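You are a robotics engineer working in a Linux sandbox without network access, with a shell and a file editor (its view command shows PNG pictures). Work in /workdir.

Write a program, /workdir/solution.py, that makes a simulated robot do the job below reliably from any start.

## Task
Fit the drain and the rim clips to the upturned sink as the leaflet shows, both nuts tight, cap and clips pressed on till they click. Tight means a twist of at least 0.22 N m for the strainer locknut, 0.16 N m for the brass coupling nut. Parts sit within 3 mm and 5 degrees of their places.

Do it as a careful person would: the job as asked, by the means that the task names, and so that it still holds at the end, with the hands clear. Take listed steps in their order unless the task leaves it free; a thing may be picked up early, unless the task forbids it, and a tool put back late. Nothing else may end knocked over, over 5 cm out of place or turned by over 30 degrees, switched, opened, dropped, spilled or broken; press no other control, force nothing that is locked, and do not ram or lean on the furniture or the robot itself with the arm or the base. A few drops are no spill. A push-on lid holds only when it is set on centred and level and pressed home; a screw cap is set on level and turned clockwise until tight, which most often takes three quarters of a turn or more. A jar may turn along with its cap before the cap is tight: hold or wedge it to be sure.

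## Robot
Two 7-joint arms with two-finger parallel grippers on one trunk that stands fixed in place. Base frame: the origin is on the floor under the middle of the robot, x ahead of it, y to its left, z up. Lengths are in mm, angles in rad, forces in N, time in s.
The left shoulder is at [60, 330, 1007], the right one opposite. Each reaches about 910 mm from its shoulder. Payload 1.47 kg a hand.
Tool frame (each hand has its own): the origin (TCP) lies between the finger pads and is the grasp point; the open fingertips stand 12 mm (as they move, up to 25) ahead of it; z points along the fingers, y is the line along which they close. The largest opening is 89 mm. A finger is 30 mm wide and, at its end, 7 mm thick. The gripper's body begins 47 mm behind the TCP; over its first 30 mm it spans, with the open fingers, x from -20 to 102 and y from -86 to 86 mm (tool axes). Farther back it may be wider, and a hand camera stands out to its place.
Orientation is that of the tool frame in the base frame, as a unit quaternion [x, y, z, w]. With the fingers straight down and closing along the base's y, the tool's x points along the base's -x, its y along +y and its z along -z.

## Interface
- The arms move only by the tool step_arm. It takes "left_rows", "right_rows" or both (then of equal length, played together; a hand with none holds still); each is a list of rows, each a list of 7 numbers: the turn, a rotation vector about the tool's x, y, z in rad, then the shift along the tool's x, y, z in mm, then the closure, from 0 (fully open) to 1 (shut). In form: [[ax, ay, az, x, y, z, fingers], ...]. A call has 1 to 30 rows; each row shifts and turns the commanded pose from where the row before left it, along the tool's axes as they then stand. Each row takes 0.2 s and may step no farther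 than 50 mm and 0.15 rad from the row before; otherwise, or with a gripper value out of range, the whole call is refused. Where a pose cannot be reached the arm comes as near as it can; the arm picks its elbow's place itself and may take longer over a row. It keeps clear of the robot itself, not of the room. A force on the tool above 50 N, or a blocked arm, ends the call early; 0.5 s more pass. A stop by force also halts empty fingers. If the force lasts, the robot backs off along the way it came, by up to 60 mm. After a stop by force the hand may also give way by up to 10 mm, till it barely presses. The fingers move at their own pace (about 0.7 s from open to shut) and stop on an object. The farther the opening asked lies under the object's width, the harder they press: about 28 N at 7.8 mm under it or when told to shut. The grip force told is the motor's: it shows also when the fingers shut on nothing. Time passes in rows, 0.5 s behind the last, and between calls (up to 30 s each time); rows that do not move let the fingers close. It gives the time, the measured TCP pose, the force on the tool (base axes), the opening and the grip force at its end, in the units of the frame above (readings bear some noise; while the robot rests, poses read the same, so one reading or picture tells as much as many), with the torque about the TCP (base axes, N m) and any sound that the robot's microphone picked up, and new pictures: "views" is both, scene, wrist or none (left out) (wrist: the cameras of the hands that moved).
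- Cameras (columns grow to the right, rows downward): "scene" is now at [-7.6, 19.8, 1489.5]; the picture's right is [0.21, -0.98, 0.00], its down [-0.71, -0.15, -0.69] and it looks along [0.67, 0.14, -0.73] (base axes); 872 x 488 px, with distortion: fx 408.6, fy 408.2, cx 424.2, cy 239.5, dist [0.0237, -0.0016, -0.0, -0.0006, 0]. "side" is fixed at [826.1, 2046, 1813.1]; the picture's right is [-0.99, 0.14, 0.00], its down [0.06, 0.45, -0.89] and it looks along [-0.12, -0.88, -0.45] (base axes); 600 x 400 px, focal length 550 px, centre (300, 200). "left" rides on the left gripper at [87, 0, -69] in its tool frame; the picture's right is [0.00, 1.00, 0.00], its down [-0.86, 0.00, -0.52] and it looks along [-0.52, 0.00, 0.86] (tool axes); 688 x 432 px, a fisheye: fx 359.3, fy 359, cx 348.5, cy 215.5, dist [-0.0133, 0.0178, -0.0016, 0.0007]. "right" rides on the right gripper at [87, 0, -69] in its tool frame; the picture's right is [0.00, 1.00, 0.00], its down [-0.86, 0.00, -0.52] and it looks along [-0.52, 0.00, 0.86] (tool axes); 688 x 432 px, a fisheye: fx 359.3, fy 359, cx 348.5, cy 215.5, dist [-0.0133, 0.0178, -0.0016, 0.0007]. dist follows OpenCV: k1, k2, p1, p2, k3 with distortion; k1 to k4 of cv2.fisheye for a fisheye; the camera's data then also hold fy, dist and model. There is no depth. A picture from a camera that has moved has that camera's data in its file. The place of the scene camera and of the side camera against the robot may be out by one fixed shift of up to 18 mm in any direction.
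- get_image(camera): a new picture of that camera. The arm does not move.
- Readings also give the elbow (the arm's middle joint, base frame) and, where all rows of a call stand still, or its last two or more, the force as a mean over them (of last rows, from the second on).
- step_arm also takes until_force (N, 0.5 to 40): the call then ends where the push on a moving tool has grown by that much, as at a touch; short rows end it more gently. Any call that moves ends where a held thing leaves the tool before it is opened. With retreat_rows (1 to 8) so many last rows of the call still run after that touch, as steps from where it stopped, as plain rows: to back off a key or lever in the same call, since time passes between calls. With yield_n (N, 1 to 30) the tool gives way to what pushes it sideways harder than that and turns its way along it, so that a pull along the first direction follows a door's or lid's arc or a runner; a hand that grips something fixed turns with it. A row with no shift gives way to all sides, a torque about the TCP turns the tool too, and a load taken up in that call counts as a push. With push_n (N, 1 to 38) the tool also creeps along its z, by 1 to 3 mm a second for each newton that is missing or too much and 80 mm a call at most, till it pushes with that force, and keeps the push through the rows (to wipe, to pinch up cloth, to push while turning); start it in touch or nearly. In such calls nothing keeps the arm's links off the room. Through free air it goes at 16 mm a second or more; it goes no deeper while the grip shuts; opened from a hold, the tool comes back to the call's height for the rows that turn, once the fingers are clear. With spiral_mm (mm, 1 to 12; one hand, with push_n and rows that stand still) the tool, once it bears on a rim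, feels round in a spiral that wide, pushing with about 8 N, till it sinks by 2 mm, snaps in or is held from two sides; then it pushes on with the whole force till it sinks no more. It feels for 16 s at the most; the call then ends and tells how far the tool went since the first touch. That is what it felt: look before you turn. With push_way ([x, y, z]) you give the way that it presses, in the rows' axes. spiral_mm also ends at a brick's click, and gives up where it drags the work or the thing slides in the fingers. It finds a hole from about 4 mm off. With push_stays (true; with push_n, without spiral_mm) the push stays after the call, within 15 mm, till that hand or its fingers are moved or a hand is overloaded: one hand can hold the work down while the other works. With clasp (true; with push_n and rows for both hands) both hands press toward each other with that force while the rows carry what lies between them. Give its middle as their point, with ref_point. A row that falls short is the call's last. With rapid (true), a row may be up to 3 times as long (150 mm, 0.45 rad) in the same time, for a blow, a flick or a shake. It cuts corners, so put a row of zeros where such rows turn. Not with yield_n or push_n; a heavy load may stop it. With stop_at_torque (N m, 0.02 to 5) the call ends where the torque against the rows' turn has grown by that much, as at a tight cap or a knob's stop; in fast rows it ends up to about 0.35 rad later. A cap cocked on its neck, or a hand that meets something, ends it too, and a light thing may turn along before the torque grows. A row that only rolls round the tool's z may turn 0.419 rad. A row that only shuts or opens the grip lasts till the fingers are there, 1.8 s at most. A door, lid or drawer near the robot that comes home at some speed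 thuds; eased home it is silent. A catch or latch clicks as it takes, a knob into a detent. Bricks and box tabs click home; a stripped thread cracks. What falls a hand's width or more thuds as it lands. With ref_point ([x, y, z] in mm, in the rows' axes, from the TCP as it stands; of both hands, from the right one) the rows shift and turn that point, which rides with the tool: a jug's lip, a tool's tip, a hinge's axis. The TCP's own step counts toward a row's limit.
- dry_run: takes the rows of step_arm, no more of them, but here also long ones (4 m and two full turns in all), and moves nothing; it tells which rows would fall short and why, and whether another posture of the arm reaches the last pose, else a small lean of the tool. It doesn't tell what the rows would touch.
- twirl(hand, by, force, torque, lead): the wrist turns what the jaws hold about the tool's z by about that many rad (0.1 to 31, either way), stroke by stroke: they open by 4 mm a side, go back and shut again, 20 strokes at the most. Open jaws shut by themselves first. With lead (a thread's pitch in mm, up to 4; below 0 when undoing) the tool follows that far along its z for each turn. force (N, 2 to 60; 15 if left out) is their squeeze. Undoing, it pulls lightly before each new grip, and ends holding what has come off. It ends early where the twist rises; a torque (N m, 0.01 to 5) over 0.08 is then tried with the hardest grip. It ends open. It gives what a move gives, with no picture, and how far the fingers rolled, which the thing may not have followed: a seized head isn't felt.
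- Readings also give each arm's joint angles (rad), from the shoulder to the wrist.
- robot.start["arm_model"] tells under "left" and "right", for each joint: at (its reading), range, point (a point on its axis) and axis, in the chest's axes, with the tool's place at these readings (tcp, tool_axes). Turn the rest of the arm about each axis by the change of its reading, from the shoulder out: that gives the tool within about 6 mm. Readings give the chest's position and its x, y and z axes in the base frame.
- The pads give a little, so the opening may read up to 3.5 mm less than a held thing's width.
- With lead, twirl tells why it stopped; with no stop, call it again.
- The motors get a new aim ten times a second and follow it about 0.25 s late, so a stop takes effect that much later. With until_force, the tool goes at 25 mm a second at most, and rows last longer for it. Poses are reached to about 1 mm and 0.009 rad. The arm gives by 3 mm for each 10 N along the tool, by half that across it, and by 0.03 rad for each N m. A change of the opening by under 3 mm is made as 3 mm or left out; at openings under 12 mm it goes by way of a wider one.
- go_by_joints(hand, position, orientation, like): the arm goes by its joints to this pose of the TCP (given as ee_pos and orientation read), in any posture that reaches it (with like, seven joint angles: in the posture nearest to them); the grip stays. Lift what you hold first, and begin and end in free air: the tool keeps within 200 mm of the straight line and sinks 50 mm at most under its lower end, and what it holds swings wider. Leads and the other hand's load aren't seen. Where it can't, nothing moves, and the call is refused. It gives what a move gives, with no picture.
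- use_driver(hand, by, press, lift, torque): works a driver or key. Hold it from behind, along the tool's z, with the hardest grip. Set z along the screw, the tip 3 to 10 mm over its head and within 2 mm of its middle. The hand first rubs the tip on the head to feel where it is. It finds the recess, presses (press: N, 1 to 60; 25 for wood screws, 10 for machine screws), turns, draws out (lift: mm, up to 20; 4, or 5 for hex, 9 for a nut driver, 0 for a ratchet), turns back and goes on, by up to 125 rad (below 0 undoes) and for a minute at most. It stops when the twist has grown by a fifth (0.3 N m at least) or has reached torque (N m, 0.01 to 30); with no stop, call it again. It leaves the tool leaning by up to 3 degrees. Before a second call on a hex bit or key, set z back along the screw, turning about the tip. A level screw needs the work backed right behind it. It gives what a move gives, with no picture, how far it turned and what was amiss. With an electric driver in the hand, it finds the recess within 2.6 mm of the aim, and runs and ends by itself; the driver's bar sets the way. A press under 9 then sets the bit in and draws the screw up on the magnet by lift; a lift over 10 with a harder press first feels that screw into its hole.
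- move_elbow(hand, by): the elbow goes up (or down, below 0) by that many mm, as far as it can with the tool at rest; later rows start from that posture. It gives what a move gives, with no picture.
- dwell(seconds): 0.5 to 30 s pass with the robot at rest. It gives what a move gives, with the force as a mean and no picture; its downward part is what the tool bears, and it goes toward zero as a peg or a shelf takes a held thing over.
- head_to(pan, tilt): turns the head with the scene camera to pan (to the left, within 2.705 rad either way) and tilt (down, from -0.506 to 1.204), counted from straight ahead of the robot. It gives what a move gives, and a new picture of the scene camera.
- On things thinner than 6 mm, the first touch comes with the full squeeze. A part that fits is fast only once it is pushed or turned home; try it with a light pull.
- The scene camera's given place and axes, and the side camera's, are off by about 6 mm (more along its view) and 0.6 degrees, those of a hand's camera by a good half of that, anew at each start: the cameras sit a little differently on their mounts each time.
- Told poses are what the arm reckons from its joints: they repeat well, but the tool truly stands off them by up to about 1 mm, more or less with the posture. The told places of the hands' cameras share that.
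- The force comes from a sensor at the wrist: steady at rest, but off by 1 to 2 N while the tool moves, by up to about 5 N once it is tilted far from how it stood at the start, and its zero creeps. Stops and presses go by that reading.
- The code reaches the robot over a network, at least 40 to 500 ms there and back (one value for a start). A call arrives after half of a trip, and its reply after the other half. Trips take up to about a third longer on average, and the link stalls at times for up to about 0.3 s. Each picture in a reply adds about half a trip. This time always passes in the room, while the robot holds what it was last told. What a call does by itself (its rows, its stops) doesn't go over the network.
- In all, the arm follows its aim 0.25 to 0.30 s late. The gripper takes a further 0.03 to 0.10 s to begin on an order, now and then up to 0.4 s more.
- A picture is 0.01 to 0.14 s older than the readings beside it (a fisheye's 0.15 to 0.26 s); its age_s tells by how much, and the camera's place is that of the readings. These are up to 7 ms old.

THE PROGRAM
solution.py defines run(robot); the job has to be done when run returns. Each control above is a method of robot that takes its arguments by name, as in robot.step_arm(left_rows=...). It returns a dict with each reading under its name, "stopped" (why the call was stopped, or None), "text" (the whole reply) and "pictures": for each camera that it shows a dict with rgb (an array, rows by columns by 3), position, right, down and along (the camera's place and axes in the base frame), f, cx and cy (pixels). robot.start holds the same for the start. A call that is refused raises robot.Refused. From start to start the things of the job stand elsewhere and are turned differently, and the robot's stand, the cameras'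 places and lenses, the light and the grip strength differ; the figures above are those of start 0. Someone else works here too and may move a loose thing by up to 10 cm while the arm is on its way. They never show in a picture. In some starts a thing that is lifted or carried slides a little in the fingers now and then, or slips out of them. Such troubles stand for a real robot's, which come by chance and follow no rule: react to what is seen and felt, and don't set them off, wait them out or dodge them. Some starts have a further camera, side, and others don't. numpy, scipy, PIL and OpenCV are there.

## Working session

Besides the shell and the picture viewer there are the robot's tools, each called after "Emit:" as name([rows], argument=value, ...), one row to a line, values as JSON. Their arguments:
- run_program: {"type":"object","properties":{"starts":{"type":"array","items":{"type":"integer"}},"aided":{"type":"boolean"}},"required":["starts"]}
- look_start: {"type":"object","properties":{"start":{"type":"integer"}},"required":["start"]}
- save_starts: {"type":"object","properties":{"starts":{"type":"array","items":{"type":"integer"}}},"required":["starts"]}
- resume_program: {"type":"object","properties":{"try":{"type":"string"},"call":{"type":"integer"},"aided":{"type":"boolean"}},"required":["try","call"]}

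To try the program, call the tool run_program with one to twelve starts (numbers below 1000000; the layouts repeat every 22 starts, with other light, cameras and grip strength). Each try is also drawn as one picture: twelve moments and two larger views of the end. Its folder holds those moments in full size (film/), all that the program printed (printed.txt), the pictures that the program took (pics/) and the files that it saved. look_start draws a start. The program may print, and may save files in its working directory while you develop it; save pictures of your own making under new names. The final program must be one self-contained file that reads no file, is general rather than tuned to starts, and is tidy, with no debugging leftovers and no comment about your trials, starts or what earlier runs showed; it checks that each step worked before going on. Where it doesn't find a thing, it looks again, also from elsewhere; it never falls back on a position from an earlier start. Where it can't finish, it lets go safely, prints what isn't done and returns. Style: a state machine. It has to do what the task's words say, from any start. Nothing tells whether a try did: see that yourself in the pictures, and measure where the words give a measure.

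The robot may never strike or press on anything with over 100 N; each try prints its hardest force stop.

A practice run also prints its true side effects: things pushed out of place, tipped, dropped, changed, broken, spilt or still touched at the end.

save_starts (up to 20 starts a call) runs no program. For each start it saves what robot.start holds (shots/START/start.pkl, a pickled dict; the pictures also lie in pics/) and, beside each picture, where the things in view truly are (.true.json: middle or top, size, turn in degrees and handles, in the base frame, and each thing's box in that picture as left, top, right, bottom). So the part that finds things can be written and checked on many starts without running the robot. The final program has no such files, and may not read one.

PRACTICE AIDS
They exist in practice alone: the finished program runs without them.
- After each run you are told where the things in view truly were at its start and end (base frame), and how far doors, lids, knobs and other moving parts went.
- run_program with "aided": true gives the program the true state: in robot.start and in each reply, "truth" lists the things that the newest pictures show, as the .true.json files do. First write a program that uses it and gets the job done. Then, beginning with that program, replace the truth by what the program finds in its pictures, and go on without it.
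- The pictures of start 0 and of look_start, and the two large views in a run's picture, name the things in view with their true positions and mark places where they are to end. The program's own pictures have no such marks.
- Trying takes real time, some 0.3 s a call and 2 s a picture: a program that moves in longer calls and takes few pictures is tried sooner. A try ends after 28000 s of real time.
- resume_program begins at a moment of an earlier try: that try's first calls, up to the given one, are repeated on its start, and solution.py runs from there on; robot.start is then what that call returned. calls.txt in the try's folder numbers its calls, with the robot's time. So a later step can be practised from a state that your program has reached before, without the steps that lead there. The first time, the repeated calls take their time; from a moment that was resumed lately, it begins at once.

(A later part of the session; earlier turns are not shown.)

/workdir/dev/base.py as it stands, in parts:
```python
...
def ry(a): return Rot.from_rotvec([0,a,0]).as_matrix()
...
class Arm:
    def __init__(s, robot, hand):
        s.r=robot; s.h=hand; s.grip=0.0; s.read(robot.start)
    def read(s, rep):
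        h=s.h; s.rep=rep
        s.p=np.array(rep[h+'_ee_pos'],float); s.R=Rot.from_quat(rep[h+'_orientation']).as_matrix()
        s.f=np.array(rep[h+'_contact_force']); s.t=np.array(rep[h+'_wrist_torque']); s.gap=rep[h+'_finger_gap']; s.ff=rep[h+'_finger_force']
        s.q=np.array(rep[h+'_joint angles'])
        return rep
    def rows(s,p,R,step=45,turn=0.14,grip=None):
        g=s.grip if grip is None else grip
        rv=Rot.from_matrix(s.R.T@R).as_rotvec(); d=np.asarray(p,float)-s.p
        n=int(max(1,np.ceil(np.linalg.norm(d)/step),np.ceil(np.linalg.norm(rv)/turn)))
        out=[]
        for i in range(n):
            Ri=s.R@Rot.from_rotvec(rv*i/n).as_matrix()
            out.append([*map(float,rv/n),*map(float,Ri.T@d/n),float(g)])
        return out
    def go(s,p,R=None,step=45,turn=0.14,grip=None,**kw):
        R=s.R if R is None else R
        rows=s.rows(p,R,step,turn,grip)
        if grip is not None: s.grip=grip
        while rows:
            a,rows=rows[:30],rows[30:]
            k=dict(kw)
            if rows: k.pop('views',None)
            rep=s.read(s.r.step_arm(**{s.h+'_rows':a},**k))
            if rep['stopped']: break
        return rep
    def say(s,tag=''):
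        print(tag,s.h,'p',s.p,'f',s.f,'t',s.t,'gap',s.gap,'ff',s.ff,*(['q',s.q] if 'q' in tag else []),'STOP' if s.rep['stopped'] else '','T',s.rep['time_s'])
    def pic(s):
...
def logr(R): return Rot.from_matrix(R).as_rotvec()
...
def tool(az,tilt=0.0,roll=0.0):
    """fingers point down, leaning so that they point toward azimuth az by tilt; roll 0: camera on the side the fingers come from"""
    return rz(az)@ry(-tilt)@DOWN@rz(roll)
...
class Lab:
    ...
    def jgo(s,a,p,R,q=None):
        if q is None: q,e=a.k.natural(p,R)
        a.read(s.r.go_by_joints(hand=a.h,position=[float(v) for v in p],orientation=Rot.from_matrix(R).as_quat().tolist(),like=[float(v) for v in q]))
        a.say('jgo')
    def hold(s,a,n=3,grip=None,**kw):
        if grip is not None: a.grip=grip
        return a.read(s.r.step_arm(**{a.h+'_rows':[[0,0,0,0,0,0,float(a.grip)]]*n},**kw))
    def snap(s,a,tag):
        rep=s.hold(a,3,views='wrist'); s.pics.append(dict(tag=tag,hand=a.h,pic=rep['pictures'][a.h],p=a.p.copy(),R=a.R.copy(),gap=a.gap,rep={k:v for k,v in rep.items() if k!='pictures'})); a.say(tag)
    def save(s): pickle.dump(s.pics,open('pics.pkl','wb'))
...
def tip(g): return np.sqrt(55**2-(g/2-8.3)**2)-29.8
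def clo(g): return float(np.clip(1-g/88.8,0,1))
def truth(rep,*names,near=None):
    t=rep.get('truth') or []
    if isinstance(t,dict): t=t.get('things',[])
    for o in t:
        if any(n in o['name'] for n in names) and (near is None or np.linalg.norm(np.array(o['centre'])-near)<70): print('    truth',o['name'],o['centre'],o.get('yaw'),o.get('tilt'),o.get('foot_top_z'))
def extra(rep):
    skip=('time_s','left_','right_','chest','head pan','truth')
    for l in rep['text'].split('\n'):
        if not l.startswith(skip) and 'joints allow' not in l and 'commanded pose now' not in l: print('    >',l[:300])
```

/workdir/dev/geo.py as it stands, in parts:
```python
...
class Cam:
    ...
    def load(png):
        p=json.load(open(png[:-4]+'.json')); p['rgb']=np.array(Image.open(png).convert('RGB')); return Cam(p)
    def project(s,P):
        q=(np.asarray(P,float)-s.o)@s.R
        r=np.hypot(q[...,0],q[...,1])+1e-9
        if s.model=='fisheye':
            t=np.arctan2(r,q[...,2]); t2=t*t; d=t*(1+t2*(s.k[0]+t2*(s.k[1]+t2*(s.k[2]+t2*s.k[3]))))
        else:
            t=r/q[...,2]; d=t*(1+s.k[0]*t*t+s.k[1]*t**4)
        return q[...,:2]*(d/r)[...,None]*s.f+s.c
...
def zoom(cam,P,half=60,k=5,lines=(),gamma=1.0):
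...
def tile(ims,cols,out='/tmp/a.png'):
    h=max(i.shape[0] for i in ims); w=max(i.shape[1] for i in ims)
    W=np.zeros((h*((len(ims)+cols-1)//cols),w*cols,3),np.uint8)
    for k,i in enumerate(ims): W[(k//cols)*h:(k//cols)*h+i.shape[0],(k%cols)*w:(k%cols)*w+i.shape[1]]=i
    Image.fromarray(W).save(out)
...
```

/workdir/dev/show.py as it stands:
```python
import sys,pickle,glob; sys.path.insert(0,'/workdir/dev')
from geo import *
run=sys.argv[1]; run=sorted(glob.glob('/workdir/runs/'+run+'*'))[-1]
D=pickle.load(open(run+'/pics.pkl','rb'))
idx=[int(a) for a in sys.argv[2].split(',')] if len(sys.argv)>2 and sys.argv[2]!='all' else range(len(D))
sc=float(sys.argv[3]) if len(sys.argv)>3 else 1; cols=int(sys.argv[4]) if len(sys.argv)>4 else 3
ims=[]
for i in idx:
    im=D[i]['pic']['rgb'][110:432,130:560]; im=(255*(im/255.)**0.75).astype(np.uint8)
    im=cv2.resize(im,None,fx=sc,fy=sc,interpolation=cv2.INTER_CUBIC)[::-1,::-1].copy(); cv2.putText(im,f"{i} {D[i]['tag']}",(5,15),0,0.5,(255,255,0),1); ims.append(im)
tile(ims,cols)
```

View /workdir/start0/pics/000_scene.png

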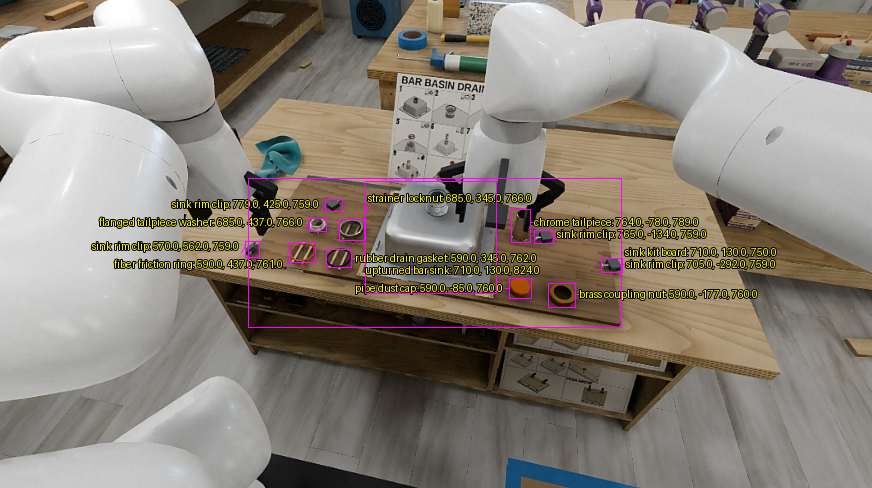

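```bash
cd /workdir; sed -i "s#glob.glob('/workdir/runs/'+run+'\*'))\[-1\]#glob.glob('/workdir/runs/'+run+'*'),key=len)[0]#" dev/show.py; python3 dev/show.py 008_start1 all 1 3; cat runs/008_start1/printed.txt | cut -c1-220; ls runs/003_start0/pics runs/008_start1
```

```text
jgo left p [560.3 400.4 949.8] f [-0.1 -0.1 -0.2] t [0.03 0.   0.01] gap 88.7 ff 0.0  T 4.3
grip left p [684.1 436.  789.4] f [ 0.   0.1 -0.1] t [-0.01  0.    0.  ] gap 32.9 ff 27.7  T 13.8
over washer left p [709.1 129.1 930.1] f [-0.1  0.  -0.1] t [-0.01 -0.02  0.  ] gap 32.9 ff 28.0  T 24.2
    truth flanged tailpiece washer [710.0, 129.0, 907.0] -90.0 0 [901.0, 913.0]
washer bottom 894.4147078706017
washer left left p [709.4 129.8 945.3] f [0.2 0.4 0. ] t [-0.06  0.03  0.01] gap 50.0 ff 0.0  T 33.8
    truth flanged tailpiece washer [711.0, 130.0, 900.0] -90.0 0 [894.0, 906.0]
jgo right p [ 519.9 -249.7  960. ] f [ 0.  -0.1  0.5] t [0.02 0.01 0.01] gap 88.7 ff 0.0  T 40.6
q right p [ 560.7 -250.8  900.7] f [ 0.3 -0.7  0.1] t [0.05 0.05 0.08] gap 88.7 ff 0.0 q [ 0.01  0.13 -0.16  2.34  1.51  0.96 -2.36]  T 43.7
grip q right p [679.  -94.6 812.3] f [ 0.2 -0.1  0.1] t [ 0.01 -0.01  0.02] gap 37.6 ff 27.6 q [ 0.19  0.66  0.02  1.82  1.77  0.72 -2.37]  T 54.6
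over tail q right p [702.  121.7 970.3] f [ 0.4 -0.3 -0.5] t [0.02 0.04 0.06] gap 37.6 ff 27.3 q [ 0.62  0.7   0.1   1.4   1.47  0.05 -1.57]  T 66.3
    truth flanged tailpiece washer [710.0, 130.0, 900.0] -90.0 0 [894.0, 906.0]
    truth chrome tailpiece [711.0, 129.0, 947.0] -105.0 0 [909.0, 984.0]
tail bottom 907.2
spiral right p [701.6 120.9 966. ] f [4.  5.7 6.5] t [ 0.34 -0.17  0.01] gap 37.2 ff 28.1  T 87.4
    > the right tool went since the first touch: [-0.6, -0.9, -0.9]
tail on right p [701.7 121.3 966.2] f [ 0.3 -0.1  0.2] t [0.   0.04 0.04] gap 57.6 ff 0.0  T 91.2
    truth flanged tailpiece washer [709.0, 127.0, 900.0] -86.0 0 [894.0, 906.0]
    truth chrome tailpiece [712.0, 130.0, 943.0] -103.0 3 [904.0, 982.0]
grip q right p [ 583.8 -187.9  777. ] f [ 0.  -0.2 -0.3] t [0.09 0.01 0.04] gap 54.3 ff 27.8 q [ 0.03  0.51 -0.02  2.2   1.82  0.89 -2.65]  T 107.3
over nut right p [ 702.5  122.  1002.1] f [ 0.4 -0.4 -1.1] t [0.05 0.03 0.08] gap 54.3 ff 27.5  T 119.5
    truth flanged tailpiece washer [709.0, 127.0, 900.0] -86.0 0 [894.0, 906.0]
    truth chrome tailpiece [712.0, 130.0, 943.0] -103.0 3 [904.0, 982.0]
    truth brass coupling nut [712.0, 130.0, 985.0] -105.0 0 [977.0, 994.0]
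nut bottom 966.4
spiral right p [703.5 119.2 922. ] f [0.2 0.7 0.7] t [0.07 0.08 0.08] gap 54.3 ff 28.2 STOP T 137.2
    > the right tool went since the first touch: [1.3, -2.5, -68.6]
    > stopped in row 3 (right hand): it sank and bears again, or is held from two sides; the commanded pose is now the measured one
nut on right p [703.5 119.3 922.1] f [ 0.3 -0.3  0.5] t [0.04 0.07 0.05] gap 54.3 ff 28.1  T 140.1
nut bottom 897.6
    truth flanged tailpiece washer [710.0, 127.0, 901.0] -90.0 4 [893.0, 910.0]
    truth chrome tailpiece [717.0, 129.0, 943.0] -106.0 8 [903.0, 984.0]
    truth brass coupling nut [713.0, 128.0, 905.0] -106.0 1 [896.0, 915.0]
in left p [709.8 128.8 945.6] f [-0.1  0.   0.1] t [ 0.   -0.02  0.  ] gap 69.9 ff 0.0  T 153.7
palm left p [710.1 128.7 934.6] f [ 0.1 -0.2  0.8] t [ 0.05  0.01 -0.01] gap 69.9 ff 0.0  T 157.9
    truth flanged tailpiece washer [708.0, 127.0, 901.0] -88.0 2 [894.0, 908.0]
    truth chrome tailpiece [712.0, 129.0, 943.0] -105.0 3 [904.0, 982.0]
    truth brass coupling nut [709.0, 128.0, 904.0] -105.0 0 [895.0, 912.0]
runs/003_start0/pics:
000_left.json
000_left.png
000_right.json
000_right.png
000_scene.json
000_scene.png
000_side.json
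000_side.png
003_left.json
003_left.png
006_left.json
006_left.png
008_left.json
008_left.png
011_left.json
011_left.png
014_left.json
014_left.png
016_left.json
016_left.png
020_left.json
020_left.png
022_left.json
022_left.png
024_left.json
024_left.png
027_left.json
027_left.png
029_left.json
029_left.png
032_left.json
032_left.png
034_left.json
034_left.png
038_right.json
038_right.png
041_right.json
041_right.png
043_right.json
043_right.png
047_right.json
047_right.png
050_right.json
050_right.png

runs/008_start1:
calls.txt
film
film.png
pics
pics.pkl
printed.txt
solution.py
```

View /tmp/a.png

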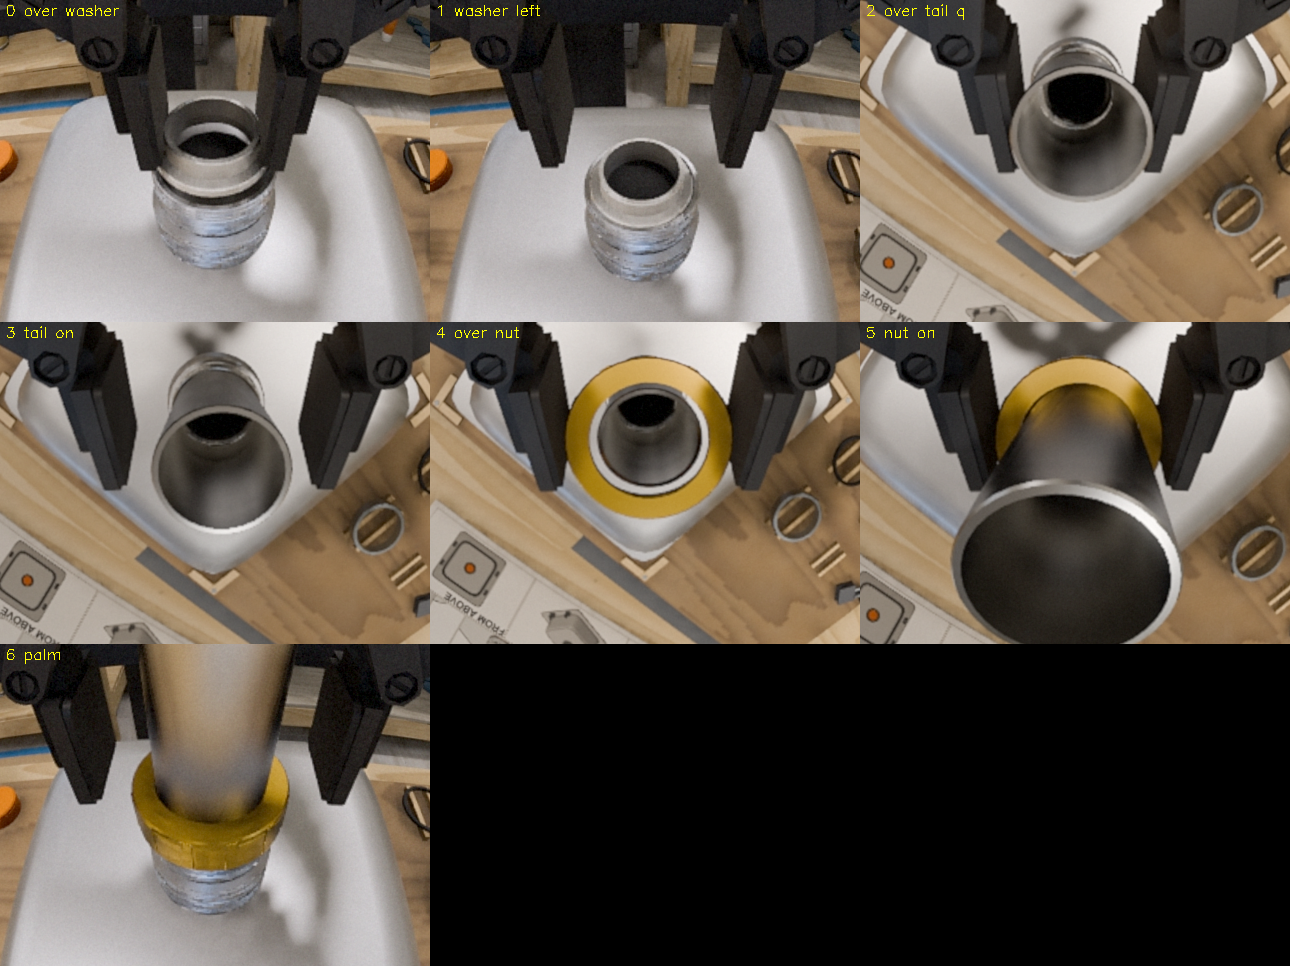

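```bash
cd /workdir; cat > /tmp/l.py <<'E'
import pickle,json,glob,numpy as np
for s in range(22):
    st=pickle.load(open(f'shots/{s}/start.pkl','rb'))
    T={}
    for f in glob.glob(f'shots/{s}/**/*.true.json',recursive=True):
        t=json.load(open(f)); t=t if isinstance(t,list) else t.get('things')
        for o in t: T[(o['name'],tuple(o['centre']))]=o
    cy=[k[1][1] for k in T if 'board' in k[0]][0]
    r=f"{s} key{round(st['left_ee_pos'][0])},{round(st['left_ee_pos'][1])} cy{cy:.0f} "
    for k,o in sorted(T.items()):
        n=k[0]; c=k[1]
        if 'clip' in n: r+=f" c({c[0]:.0f},{c[1]-cy:.0f},{c[2]-752:.0f},y{o.get('yaw'):.0f},t{o.get('tilt')})"
        for a,b in(('cap','cap'),('brass','nut'),('chrome','tail')):
            if a in n and c[0]>700: r+=f" {b}({c[0]:.0f},{c[1]-cy:.0f})"
    print(r)
E
python3 /tmp/l.py; cat runs/008_start7/printed.txt | cut -c1-200; python3 - <<'E'
import pickle
st=pickle.load(open('/workdir/shots/0/start.pkl','rb')); print(st.keys())
D=pickle.load(open('/workdir/runs/008_start1/pics.pkl','rb')); print(D[3]['rep'].keys()); print(D[3]['rep']['text'][:1500]); print(D[3]['rep']['truth'][:2])
E
```

```text
0 key367,375 cy130  tail(764,-208) c(570,432,7,y90,t73) c(705,-422,7,y-113,t90) c(765,-264,7,y110,t90) c(779,295,7,y-31,t90)
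jgo right p [ 559.8 -259.9  949.6] f [0.1 0.  0.1] t [0.   0.02 0.  ] gap 88.8 ff 0.1  T 3.8
held q right p [ 685.5 -189.1  777.8] f [ 0.2 -0.1 -0.2] t [0.05 0.02 0.01] gap 28.0 ff 28.0 q [-0.28  0.99  0.3   1.39  0.9   1.13 -2.22]  T 13.4
over q right p [649.7 -16.3 798.3] f [ 0.  -0.4 -0.2] t [0.03 0.01 0.  ] gap 28.0 ff 27.6 q [-0.07  0.9   0.41  1.55  1.05  0.85 -2.19]  T 20.8
    truth sink rim clip [650.0, -4.0, 794.0] -90.0 1 [773.0, 815.0]
bottom at [650.3   -4.48 765.8 ]
push right p [650.3 -16.6 791.8] f [ 0.2 -0.2  0.2] t [ 0.06 -0.01  0.01] gap 28.0 ff 27.3  T 23.9
bottom at [650.3   -4.48 765.8 ]
push right p [650.3 -16.6 791.8] f [-0.3 -0.5  0.5] t [ 0.02 -0.01 -0.01] gap 28.0 ff 28.5  T 26.5
bottom at [650.1   -3.58 765.5 ]
push right p [650.1 -15.7 791.5] f [0.9 0.6 3.1] t [ 0.07  0.02 -0.03] gap 28.0 ff 27.7  T 30.0
bottom at [649.6   -3.78 765.3 ]
push right p [649.6 -15.9 791.3] f [0.4 1.  3.1] t [ 0.1  -0.07 -0.04] gap 28.0 ff 27.5  T 34.5
pushed right p [649.6 -15.9 791.3] f [0.6 1.1 3. ] t [ 0.08 -0.07 -0.03] gap 28.0 ff 27.6  T 35.8
    truth sink rim clip [650.0, -4.0, 787.0] -90.0 1 [766.0, 808.0]
left right p [649.8 -51.1 810.4] f [-0.1 -0.2  0. ] t [ 0.02  0.   -0.01] gap 45.2 ff 0.1  T 39.1
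    truth sink rim clip [651.0, -4.0, 777.0] -90.0 0 [756.0, 798.0]
dict_keys(['stopped', 'text', 'time_s', 'left_ee_pos', 'left_orientation', 'left_contact_force', 'left_wrist_torque', 'left_finger_gap', 'left_finger_force', 'left_joint angles', 'left_elbow', 'right_ee_pos', 'right_orientation', 'right_contact_force', 'right_wrist_torque', 'right_finger_gap', 'right_finger_force', 'right_joint angles', 'right_elbow', 'chest position', 'chest axes', 'head pan, tilt', 'pictures', 'arm_model'])
dict_keys(['stopped', 'text', 'time_s', 'left_ee_pos', 'left_orientation', 'left_contact_force', 'left_mean force', 'left_wrist_torque', 'left_finger_gap', 'left_finger_force', 'left_joint angles', 'left_elbow', 'right_ee_pos', 'right_orientation', 'right_contact_force', 'right_mean force', 'right_wrist_torque', 'right_finger_gap', 'right_finger_force', 'right_joint angles', 'right_elbow', "right joints allow a turn about the tool's z of", 'chest position', 'chest axes', 'head pan, tilt', 'truth'])
time_s: 91.2
left_ee_pos: [561.8, 330.3, 979.5]
left_orientation: [1.0, -0.002, -0.001, 0.0]
left_contact_force: [-0.1, 0.0, 0.0]
left_mean force: [-0.14, 0.08, -0.08]
left_wrist_torque: [0.02, -0.02, 0.01]
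left_finger_gap: 88.7
left_finger_force: 0.0
left_joint angles: [-0.009, 0.099, 0.009, 1.885, 0.0, 1.159, -0.003]
left_elbow: [142.1, 330.1, 1292.9]
right_ee_pos: [701.7, 121.3, 966.2]
right_orientation: [0.794, 0.331, 0.471, -0.195]
right_contact_force: [0.3, -0.1, 0.2]
right_mean force: [0.34, -0.15, 0.14]
right_wrist_torque: [0.0, 0.04, 0.04]
right_finger_gap: 57.6
right_finger_force: 0.0
right_joint angles: [0.536, 0.714, 0.216, 1.375, 1.599, 0.007, -1.766]
right_elbow: [253.0, -202.0, 1195.1]
right joints allow a turn about the tool's z of: [4.712, -4.014]
chest position: [0.0, 0.0, 1007.1]
chest axes: [[1.0, 0.0, 0.0], [0.0, 1.0, 0.0], [0.0, 0.0, 1.0]]
head pan, tilt: [0.188, 0.826]
[{'name': 'rubber drain gasket', 'centre': [590.0, 345.0, 762.0], 'size': [60.0, 60.0, 4.0], 'yaw': -90.0, 'tilt': 0, 'foot_top_z': [760.0, 764.0]}, {'name': 'fiber friction ring', 'centre': [590.0, 437.0, 761.0], 'size': [60.0, 60.0, 2.0], 'yaw': -90.0, 'tilt': 0, 'foot_top_z': [760.0, 762.0]}]Traceback (most recent call last):
  File "/tmp/l.py", line 8, in <module>
    cy=[k[1][1] for k in T if 'board' in k[0]][0]
       ~~~~~~~~~~~~~~~~~~~~~~~~~~~~~~~~~~~~~~~^^^
IndexError: list index out of range
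```

```bash
cd /workdir; sed -i "s/cy=\[k\[1\]\[1\] for k in T if 'board' in k\[0\]\]\[0\]/cy=[k[1][1] for k in T if 'board' in k[0] or 'bar sink' in k[0]][0]/" /tmp/l.py; python3 /tmp/l.py; cp /tmp/l.py dev/layouts.py
```

```text
0 key367,375 cy130  tail(764,-208) c(570,432,7,y90,t73) c(705,-422,7,y-113,t90) c(765,-264,7,y110,t90) c(779,295,7,y-31,t90)Traceback (most recent call last):
  File "/tmp/l.py", line 8, in <module>
    cy=[k[1][1] for k in T if 'board' in k[0] or 'bar sink' in k[0]][0]
       ~~~~~~~~~~~~~~~~~~~~~~~~~~~~~~~~~~~~~~~~~~~~~~~~~~~~~~~~~~~~~^^^
IndexError: list index out of range
```

```bash
cd /workdir; cat tools_list.py; ls shots/1 shots/1/*
```

```text
import json,glob,pickle,sys
for s in range(22):
    th={}
    for f in glob.glob(f'shots/{s}/pics/*.true.json'):
        for t in json.load(open(f))['things']:
            th[(t['name'],tuple(t['centre']))]=t
    st=pickle.load(open(f'shots/{s}/start.pkl','rb'))
    print('---',s,'L',st['left_ee_pos'],'R',st['right_ee_pos'],'chest',st['chest position'],st.get('head pan, tilt'))
    for k in sorted(th):
        t=th[k]
        print('   %-25s'%t['name'],t['centre'],t['size'],t['yaw'],t['tilt'],t['foot_top_z'])
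shots/1/start.pkl

shots/1:
pics
start.pkl

shots/1/pics:
000_left.json
000_left.png
000_left.true.json
000_right.json
000_right.png
000_right.true.json
000_scene.json
000_scene.png
000_scene.true.json
000_side.json
000_side.png
000_side.true.json
```

```bash
cd /workdir; python3 - <<'E'
import re
s=open('dev/layouts.py').read()
s=s.replace("cy=[k[1][1] for k in T if 'board' in k[0] or 'bar sink' in k[0]][0]","cy=([k[1][1] for k in T if 'board' in k[0] or 'bar sink' in k[0]]+[k[1][1]-215 for k in T if 'gasket' in k[0] or 'locknut' in k[0]]+[k[1][1]-307 for k in T if 'fiber' in k[0] or 'washer' in k[0]]+[0])[0]")
open('dev/layouts.py','w').write(s)
E
python3 dev/layouts.py
```

```text
0 key367,375 cy130  tail(764,-208) c(570,432,7,y90,t73) c(705,-422,7,y-113,t90) c(765,-264,7,y110,t90) c(779,295,7,y-31,t90)
1 key379,378 cy130  c(669,410,7,y-41,t90) c(686,382,7,y148,t90) c(762,-246,7,y-154,t90) c(763,-349,7,y-35,t90)
2 key347,306 cy130  tail(770,-292) c(677,-408,7,y-16,t90) c(703,-308,7,y124,t90) c(750,296,7,y-44,t90) c(762,249,7,y12,t90)
3 key385,257 cy80  cap(769,-194) c(555,424,7,y132,t90) c(737,394,7,y35,t90) c(756,-257,7,y154,t90) c(762,-369,7,y80,t90)
4 key367,282 cy130  nut(761,-290) c(594,440,2,y90,t91) c(638,407,7,y108,t90) c(662,-388,7,y-91,t90) c(781,-231,7,y-54,t90)
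5 key419,491 cy180  tail(736,-218) c(627,-420,7,y-170,t90) c(630,408,7,y7,t90) c(745,325,7,y23,t90) c(753,-273,7,y128,t90)
6 key357,294 cy130  tail(746,-328) c(537,-252,0,y176,t74) c(605,424,7,y88,t90) c(737,316,7,y149,t90) c(756,-269,7,y50,t90)
7 key332,323 cy130  tail(761,-245) c(685,-307,21,y-90,t0) c(698,431,7,y101,t90) c(732,296,7,y-159,t90) c(751,-344,7,y168,t90)
8 key379,264 cy80  tail(738,-255) c(561,-417,7,y-4,t90) c(647,380,7,y-51,t90) c(704,371,7,y-147,t90) c(735,-180,7,y138,t90)
9 key293,656 cy80  tail(739,-256) c(633,-380,7,y-88,t90) c(685,-307,21,y-90,t0) c(757,173,7,y-43,t90) c(786,305,7,y-11,t90)
10 key387,253 cy80  nut(774,-240) c(531,391,0,y177,t74) c(591,403,7,y-17,t90) c(692,-394,7,y170,t90) c(714,-323,7,y-130,t90)
11 key328,213 cy80  tail(762,-275) cap(763,-194) c(654,-398,7,y-144,t90) c(678,388,7,y-22,t90) c(685,-307,21,y-90,t0) c(728,423,7,y137,t90)
12 key404,344 cy80  tail(752,-258) c(594,417,7,y15,t90) c(636,-443,1,y-90,t105) c(702,-290,7,y-162,t90) c(748,234,7,y-179,t90)
13 key388,254 cy80  tail(762,-321) c(659,-393,7,y-5,t90) c(751,-217,7,y-47,t90) c(768,202,7,y-10,t90) c(768,276,7,y157,t90)
14 key385,258 cy130  nut(768,-208) c(707,-288,7,y-123,t90) c(742,-361,7,y18,t90) c(742,195,7,y42,t90) c(747,378,7,y106,t90)
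15 key479,416 cy130  cap(746,-303) c(559,410,7,y-88,t90) c(628,-378,7,y114,t90) c(685,-307,21,y-90,t0) c(754,206,7,y-178,t90)
16 key358,294 cy130  tail(751,-197) c(636,-411,7,y-145,t90) c(647,365,7,y-172,t90) c(729,-253,7,y77,t90) c(780,173,7,y-87,t90)
17 key407,275 cy80  tail(733,-208) cap(782,-290) c(572,432,7,y75,t90) c(710,-267,7,y-112,t90) c(745,-387,7,y78,t90) c(745,298,7,y-165,t90)
18 key485,442 cy130  tail(719,-195) cap(782,-190) c(534,-341,0,y-173,t74) c(627,446,0,y90,t109) c(693,424,7,y129,t90) c(731,-286,7,y-41,t90)
19 key298,653 cy80  tail(755,-230) cap(764,-298) c(685,-307,21,y-90,t0) c(695,-393,7,y21,t90) c(757,411,7,y-12,t90) c(778,228,7,y3,t90)
20 key307,243 cy130  tail(752,-307) c(548,-446,0,y-90,t109) c(630,402,7,y-5,t90) c(735,428,7,y103,t90) c(752,-197,7,y127,t90)
21 key417,362 cy130  nut(781,-242) c(552,-384,7,y149,t90) c(705,-285,7,y-124,t90) c(714,360,7,y-28,t90) c(730,442,1,y90,t112)
```

```bash
cd /workdir; python3 - <<'E'
import sys,pickle,glob; sys.path.insert(0,'dev')
from geo import *
ims=[]
for f in sorted(glob.glob('runs/003_start0/pics/0[0-3]*_left.png'))[1:]:
    c=Cam.load(f); P=np.array([590,345,762.]); uv=c.project(P); d=np.linalg.norm(c.o-P)
    if 50<uv[0]<640 and 50<uv[1]<380 and d<260: print(f,c.o,d); ims.append(zoom(c,P,90,3,gamma=0.7))
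D=pickle.load(open('runs/008_start0/pics.pkl','rb'))
for d in D[:2]:
    c=Cam(d['pic']); ims.append(zoom(c,[590,345,762],90,3,gamma=0.7))
tile(ims[:6],3)
E
cat runs/008_start0/printed.txt | cut -c1-160
```

```text
runs/003_start0/pics/020_left.png [534.6 389.8 900.2] 155.48453299283506
runs/003_start0/pics/022_left.png [484.2 344.7 870.1] 151.25918153950195
runs/003_start0/pics/024_left.png [483.4 437.7 869.5] 177.51929472595367
jgo left p [539.8 344.7 950.3] f [-0.2 -0.2 -0.4] t [ 0.03 -0.02  0.  ] gap 88.8 ff 0.1  T 3.9
g left p [590.  344.8 779.3] f [-0.5  0.3  0.4] t [ 0.01 -0.03  0.  ] gap 51.5 ff 0.8  T 8.8
lift51 left p [589.4 344.3 796.4] f [-0.2 -0.2 -0.3] t [ 0.05 -0.02 -0.01] gap 50.8 ff 0.0  T 12.4
    truth rubber drain gasket [590.0, 345.0, 762.0] -90.0 0 [760.0, 764.0]
g left p [589.1 344.5 778.1] f [-0.4  0.2  0.4] t [ 0.01 -0.04  0.  ] gap 46.5 ff 0.4  T 16.9
lift46 left p [590.1 344.5 797.3] f [-0.4  0.  -0.2] t [-0.01 -0.06  0.  ] gap 45.9 ff 0.2  T 20.3
    truth rubber drain gasket [590.0, 345.0, 762.0] -89.0 0 [760.0, 764.0]
g left p [589.5 344.1 779.2] f [0.  0.2 0.3] t [-0.01 -0.04  0.  ] gap 40.3 ff 1.2  T 24.6
lift40 left p [589.3 344.2 796.5] f [-0.2 -0.1 -0.4] t [ 0.02 -0.03  0.  ] gap 39.9 ff 0.0  T 28.0
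    truth rubber drain gasket [590.0, 347.0, 762.0] -89.0 0 [760.0, 764.0]
over left p [709.5 128.6 919.4] f [-0.2  0.  -0.2] t [ 0.   -0.04  0.  ] gap 71.9 ff 0.0  T 38.0
    truth rubber drain gasket [590.0, 347.0, 762.0] -89.0 0 [760.0, 764.0]
on left p [709.2 129.9 905.2] f [-0.3  0.  -0.1] t [ 0.01 -0.05  0.  ] gap 71.9 ff 0.1  T 41.4
    truth rubber drain gasket [590.0, 347.0, 762.0] -89.0 0 [760.0, 764.0]
open left p [709.2 129.9 905.2] f [-0.4 -0.1  0. ] t [ 0.02 -0.05  0.  ] gap 71.9 ff 0.1  T 44.1
    truth rubber drain gasket [590.0, 347.0, 762.0] -89.0 0 [760.0, 764.0]
```

View /tmp/a.png

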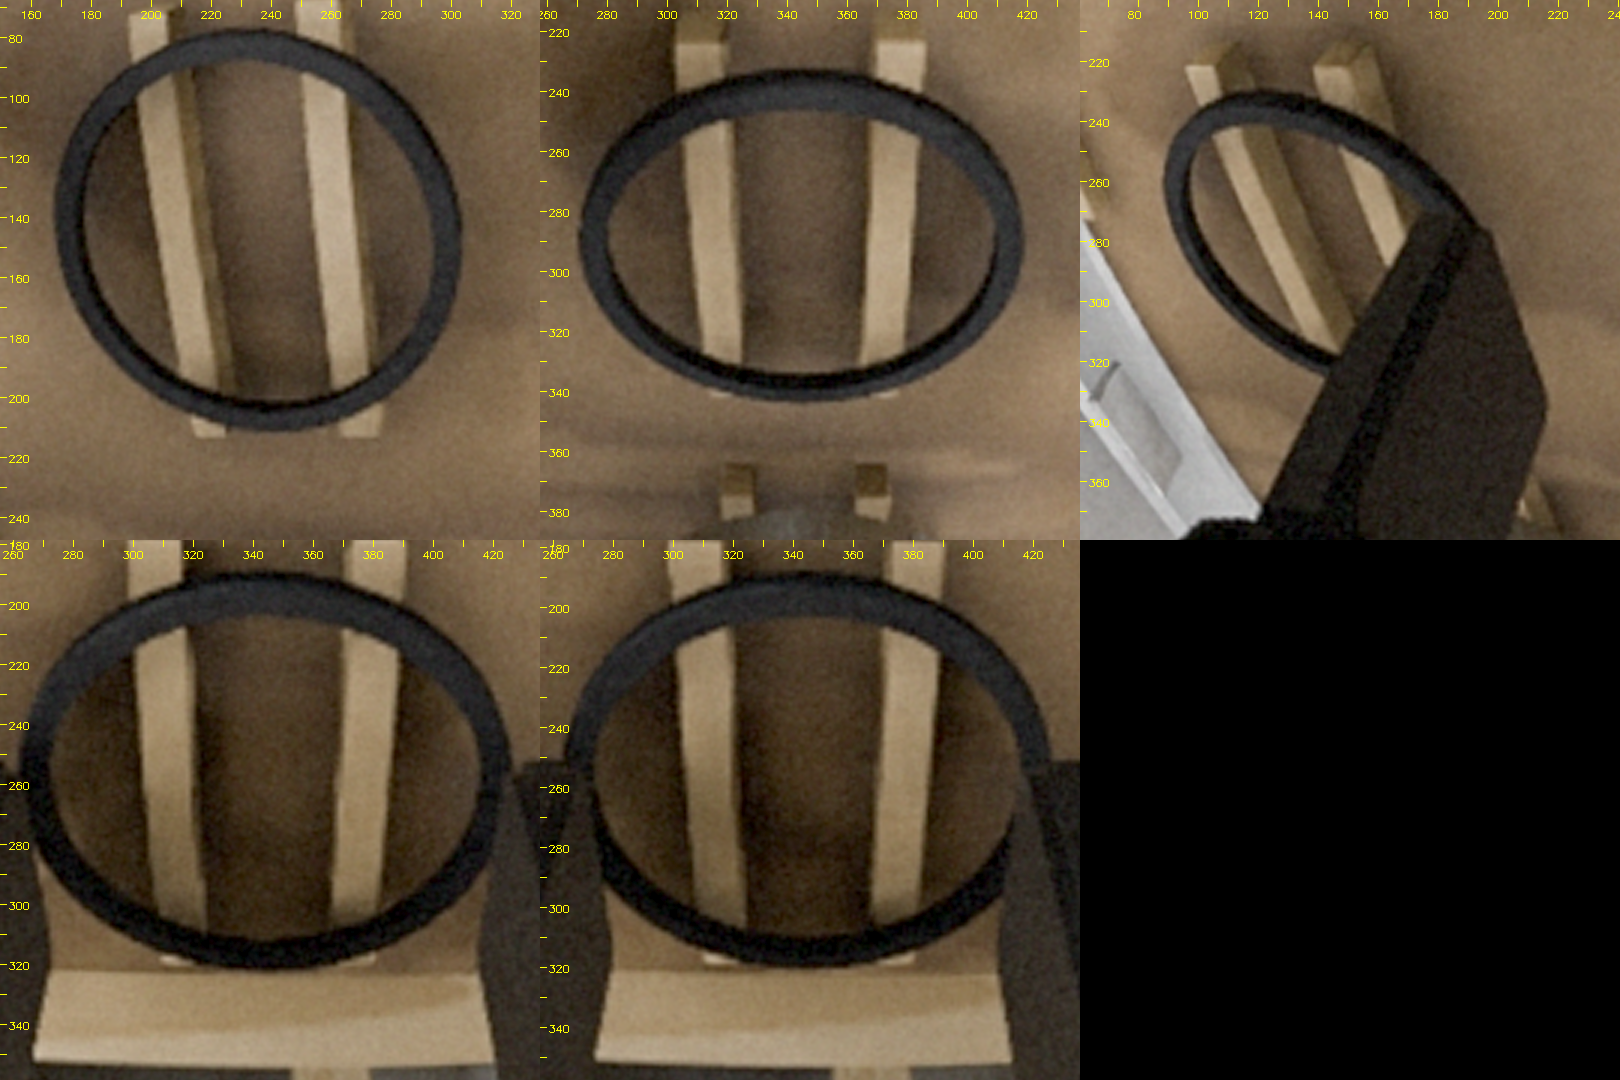

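```bash
cd /workdir; python3 - <<'E'
s=open('dev/base.py').read()
s=s.replace("s.r=robot; s.h=hand; s.grip=0.0; s.read(robot.start)","s.r=robot; s.h=hand; s.grip=0.0; s.read(robot.start); s.sync()\n    def sync(s): s.cp=s.p.copy(); s.cR=s.R.copy()")
s=s.replace("        s.q=np.array(rep[h+'_joint angles'])\n","        s.q=np.array(rep[h+'_joint angles'])\n        if 'commanded pose is now' in rep['text']: s.sync()\n")
s=s.replace("rv=Rot.from_matrix(s.R.T@R).as_rotvec(); d=np.asarray(p,float)-s.p","rv=Rot.from_matrix(s.cR.T@R).as_rotvec(); d=np.asarray(p,float)-s.cp")
s=s.replace("Ri=s.R@Rot","Ri=s.cR@Rot")
s=s.replace("R=s.R if R is None else R\n        rows=s.rows(p,R,step,turn,grip)","R=s.cR if R is None else R\n        rows=s.rows(p,R,step,turn,grip); s.cp=np.array(p,float); s.cR=R")
s=s.replace("        a.say('jgo')","        a.cp=np.array(p,float); a.cR=R; a.say('jgo')")
s=s.replace("print(tag,s.h,'p',s.p,","print(tag,s.h[0],'p',s.p,'e',s.p-s.cp,logr(s.R@s.cR.T)*1000,")
open('dev/base.py','w').write(s)
E
cat > dev/e6.py <<'E'
d=np.radians
def fine(B,a,p,T):
    p=np.array(p,float); a.go(p,T); B.hold(a,1)
    for i in range(3):
        e=p-a.p
        if np.abs(e).max()<0.25: break
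        a.go(a.cp+e,T); B.hold(a,1)
    print('   fine',i,p-a.p)
def find(rep,name):
    t=[o for o in rep.get('truth',[]) if name in o['name']]
    return t[0] if t else None
def gasket(B,cy,mode):
    L=B.L; T=tool(d(180)); B.jgo(L,[540,cy+215,950],T); c=np.array([589.8,cy+214.8,0]); dr=np.array([709.8,cy-.2,0]); Z=np.array([0,0,1.])
    if mode=='wall': off=np.array([0,26,760.7+25.2]); g0,g1=20,0
    if mode=='in': off=np.array([0,0,760.7+25.0]); g0,g1=18,33
    if mode=='across': off=np.array([0,0,753.3+tip(52)]); g0,g1=70,52
    L.go(c+off+Z*30,T,grip=clo(g0)); fine(B,L,c+off,T); B.snap(L,'down')
    B.hold(L,1,clo(g1)); B.snap(L,'gripped')
    L.go(c+off+Z*6,T,step=1.5); B.snap(L,'lift6'); truth(L.rep,'gasket')
    L.go(c+off+Z*30,T,step=4); B.snap(L,'lift30'); truth(L.rep,'gasket')
    if find(L.rep,'gasket')['centre'][2]<770: return
    L.go(c+off+Z*160,T,step=15); L.go(dr+off+Z*160,T,step=20); B.snap(L,'over'); truth(L.rep,'gasket')
    t=find(L.rep,'gasket'); off[:2]+=dr[:2]-t['centre'][:2]
    L.go(dr+off+Z*143,T,step=5); L.go(dr+off+Z*(138 if mode!='across' else 115),T,step=2,until_force=3); B.snap(L,'on'); truth(L.rep,'gasket')
    B.hold(L,1,clo(g0)); B.snap(L,'open'); truth(L.rep,'gasket')
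    L.go(L.p+Z*25,T); B.snap(L,'left'); truth(L.rep,'gasket')
def steps(B):
    for a,p,T in((B.L,[600,330,930],tool(d(180))),(B.R,[640,0,980],tool(d(45),d(60),np.pi))):
        B.jgo(a,p,T); B.hold(a,2); a.say('at')
        for v in([.3,0,0],[.3,0,0],[.3,0,0],[-.3,0,0],[-.3,0,0],[-.3,0,0],[0,.5,0],[0,.5,0],[0,-.5,0],[0,-.5,0],[0,0,-2],[0,0,2],[0,0,-10],[0,0,10],[20,0,0],[-20,0,0]):
            a.go(a.cp+v); e=a.p-a.cp; B.hold(a,1); print(v,'e',e,a.p-a.cp,logr(a.R@a.cR.T)*1000,a.rep['time_s'])
def tube(B):
    L,R=B.L,B.R; T=tool(d(180)); dr=(710,130); xy=(685,437)
    B.jgo(L,[560,400,950],T); L.go([*xy,830],T,grip=clo(52)); z=764.5+tip(33); fine(B,L,[*xy,z],T); B.hold(L,1,clo(20)); L.say('grip')
    L.go([*xy,945],T); L.go([*dr,945],T); fine(B,L,[*dr,z+141],T)
    L.go(L.cp-[0,0,11],T,step=1.5,until_force=4); B.hold(L,1); print('washer bottom',L.p[2]-z+760)
    B.hold(L,1,clo(50)); L.go([*dr,945],T); B.snap(L,'washer left'); truth(L.rep,'washer'); L.go([560,330,980],T,grip=0)
    B.jgo(R,[520,-250,960],tool(d(180)))
    Tp=tool(d(60),d(60),np.pi); Td=tool(d(45),d(60),np.pi); dr=np.array([710,130.])
    R.go([560,-250,900],Tp)
    def fetch(xy,zg,dia):
        G=np.array([*xy,zg])-13*Tp[:,2]
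        R.go(G-Tp[:,2]*45+[0,0,70],Tp,grip=clo(dia+20)); R.go(G-Tp[:,2]*45,Tp); R.go(G,Tp,step=15); fine(B,R,G,Tp); B.hold(R,1,clo(dia-12)); R.say('grip')
        R.go(G*[1,1,0]+[0,0,1020],Tp)
        return lambda zb: np.array([*dr,zb+zg-752])-13*Td[:,2]
    at=fetch((685,-85),805,38); R.go(at(935),Td); fine(B,R,at(909),Td); B.snap(R,'over tail'); truth(R.rep,'tail','washer')
    e=np.r_[np.subtract(find(R.rep,'washer')['centre'],find(R.rep,'tail')['centre'])[:2],0]; base=R.cp+0.6*e
    for k in range(13):
        o=np.array([np.cos(k*np.pi/3+(k>6)*.52),np.sin(k*np.pi/3+(k>6)*.52),0])*(0 if k==0 else .8 if k<7 else 1.4)
        R.go(base+o,Td); R.go(base+o-[0,0,5],Td,step=1,until_force=1.5); R.say('tap'); zb=R.p[2]-at(0)[2]; print('   bottom',zb,(R.p-at(0))[:2])
        if not R.rep['stopped']: break
    R.go(R.cp-[0,0,12],Td,step=2,until_force=5); B.hold(R,1); print('tail bottom',R.p[2]-at(0)[2])
    B.hold(R,1,clo(58)); B.snap(R,'tail on'); truth(R.rep,'tail','washer'); R.go(R.p-Td[:,2]*60,Td); R.go([560,-150,1000],Tp)
    dr=np.array(find(B.pics[-1]['rep'],'tail')['centre'][:2])
    at=fetch((590,-177),764,55); R.go(at(990),Td); fine(B,R,at(976),Td); B.snap(R,'over nut'); truth(R.rep,'tail','brass')
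    R.go(R.cp-[0,0,95],Td,step=4,until_force=3); B.snap(R,'nut on'); print('nut bottom',R.p[2]-at(0)[2]); truth(R.rep,'tail','brass')
    B.hold(R,1,clo(75)); R.go(R.p-Td[:,2]*60,Td); R.go([520,-280,1000],Tp)
    S=lambda az: tool(d(az),d(60),np.pi); c=np.array([*dr,906.])
    B.jgo(L,c-S(-20)[:,2]*110,S(-20)); L.go(c-S(-20)[:,2]*13,S(-20),step=20,grip=clo(70))
    def arc(a0,a1,n,dz,g,**kw):
        ref=[0,0,13.]; up=S(0).T@[0,0,1.]
        rows=[[*map(float,up*d(a1-a0)/n),*map(float,up*dz/n),g]]*n
        L.grip=g; L.cR=S(a1); L.cp=c+[0,0,dz]-L.cR[:,2]*13
        L.read(B.r.step_arm(left_rows=rows,ref_point=ref,**kw))
    az=-20
    for k in range(16):
        arc(az,55,int(np.ceil((55-az)/24)),0,clo(68),rapid=True); B.hold(L,1); L.say('back')
        B.hold(L,1,clo(45)); t0=L.t.copy(); L.say('grip')
        arc(55,-90,18,-0.8,clo(45),stop_at_torque=0.3); L.say('stroke'); extra(L.rep); st=L.rep['stopped']; az=-90; c[2]-=0.8
        if st: B.hold(L,3); L.say('rest')
        B.hold(L,1,clo(68))
        if st or k%3==2: B.snap(L,'stroke'); truth(L.rep,'brass','tail','sink')
        if st: break
    L.go(L.p-L.R[:,2]*70); L.go([480,380,1000],S(-20))
    at=fetch((590,-85),766,45); R.go(at(990),Td); fine(B,R,at(976),Td); B.snap(R,'over cap'); truth(R.rep,'tail','cap')
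    for f in(3,10,20,30):
        R.go(R.cp-[0,0,25],Td,step=1.5,until_force=f); extra(R.rep); R.say('cap'); print('cap bottom',R.p[2]-at(0)[2])
        if 'click' in R.rep['text']: break
    B.hold(R,1,clo(65)); B.snap(R,'cap on'); truth(R.rep,'tail','cap'); R.go(R.p-Td[:,2]*60,Td)
def clip(B,cy,dx,lean,inhand):
    R=B.R; T=tool(d(90),d(60),np.pi); c=np.array([685,cy-307,752.]); Q=ry(-d(lean))
    B.jgo(R,[560,cy-390,950],tool(d(-180)))
    off=np.array([0,-23.9,26])
    R.go(c+off-T[:,2]*30+[0,0,60],T,grip=clo(50)); R.go(c+off-T[:,2]*30,T,step=20); fine(B,R,c+off,T); B.hold(R,1,1.0); B.snap(R,'held')
    R.go(c+off+[0,0,90],T,step=20); off=Q@off; T=Q@T; tab=np.array([710+dx,cy-134,0.]); Z=np.array([0,0,1.])
    R.go(tab+off+Z*845,T); fine(B,R,tab+off+Z*770,T); B.snap(R,'over'); truth(R.rep,'clip',near=R.p); base=R.cp.copy()
    for o in(0,.7,-.7,1.4,-1.4):
        R.go(base+[0,o,0]); R.go(base+[0,o,-8],step=1.5,until_force=2); R.say('tap'); print('   bottom',R.p-off)
        if not R.rep['stopped']: break
    for f in ((4,12,22,35) if inhand else (4,)):
        R.go(R.cp-Z*20,T,step=1.5,until_force=f); extra(R.rep); R.say('push'); print('   bottom',R.p-off)
        if 'click' in R.rep['text']: break
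    B.snap(R,'pushed'); truth(R.rep,'clip',near=R.p)
    B.hold(R,1,clo(45)); R.go(R.p+Z*45,T,step=20); B.snap(R,'left'); truth(R.rep,'clip',near=R.p)
    off=-T[:,2]*25+T[:,0]*14.8
    B.hold(R,1,1.0); fine(B,R,tab+off+Z*802,T); B.snap(R,'tips')
    for f in (4,12,22,35):
        R.go(R.cp-Z*20,T,step=1.5,until_force=f); extra(R.rep); R.say('press'); print('   top',R.p-off)
        if 'click' in R.rep['text']: break
    R.go(R.p+Z*25,T); B.hold(R,1,0); B.snap(R,'end'); truth(R.rep,'clip',near=R.p); truth(R.rep,'bar sink')
def run(robot):
    B=Lab(robot); k=tuple(round(v) for v in robot.start['left_ee_pos'][:2])
    try: {(367,375):lambda:gasket(B,130,'wall'),(347,306):lambda:gasket(B,130,'in'),(385,257):lambda:gasket(B,80,'across'),(367,282):lambda:steps(B),
          (379,378):lambda:tube(B),(332,323):lambda:clip(B,130,-60,0,True),(479,416):lambda:clip(B,130,60,5,False)}[k]()
    finally: B.save()
E
cat dev/base.py dev/e6.py > solution.py; python3 -c "import solution"
```

```text
(no output)
```

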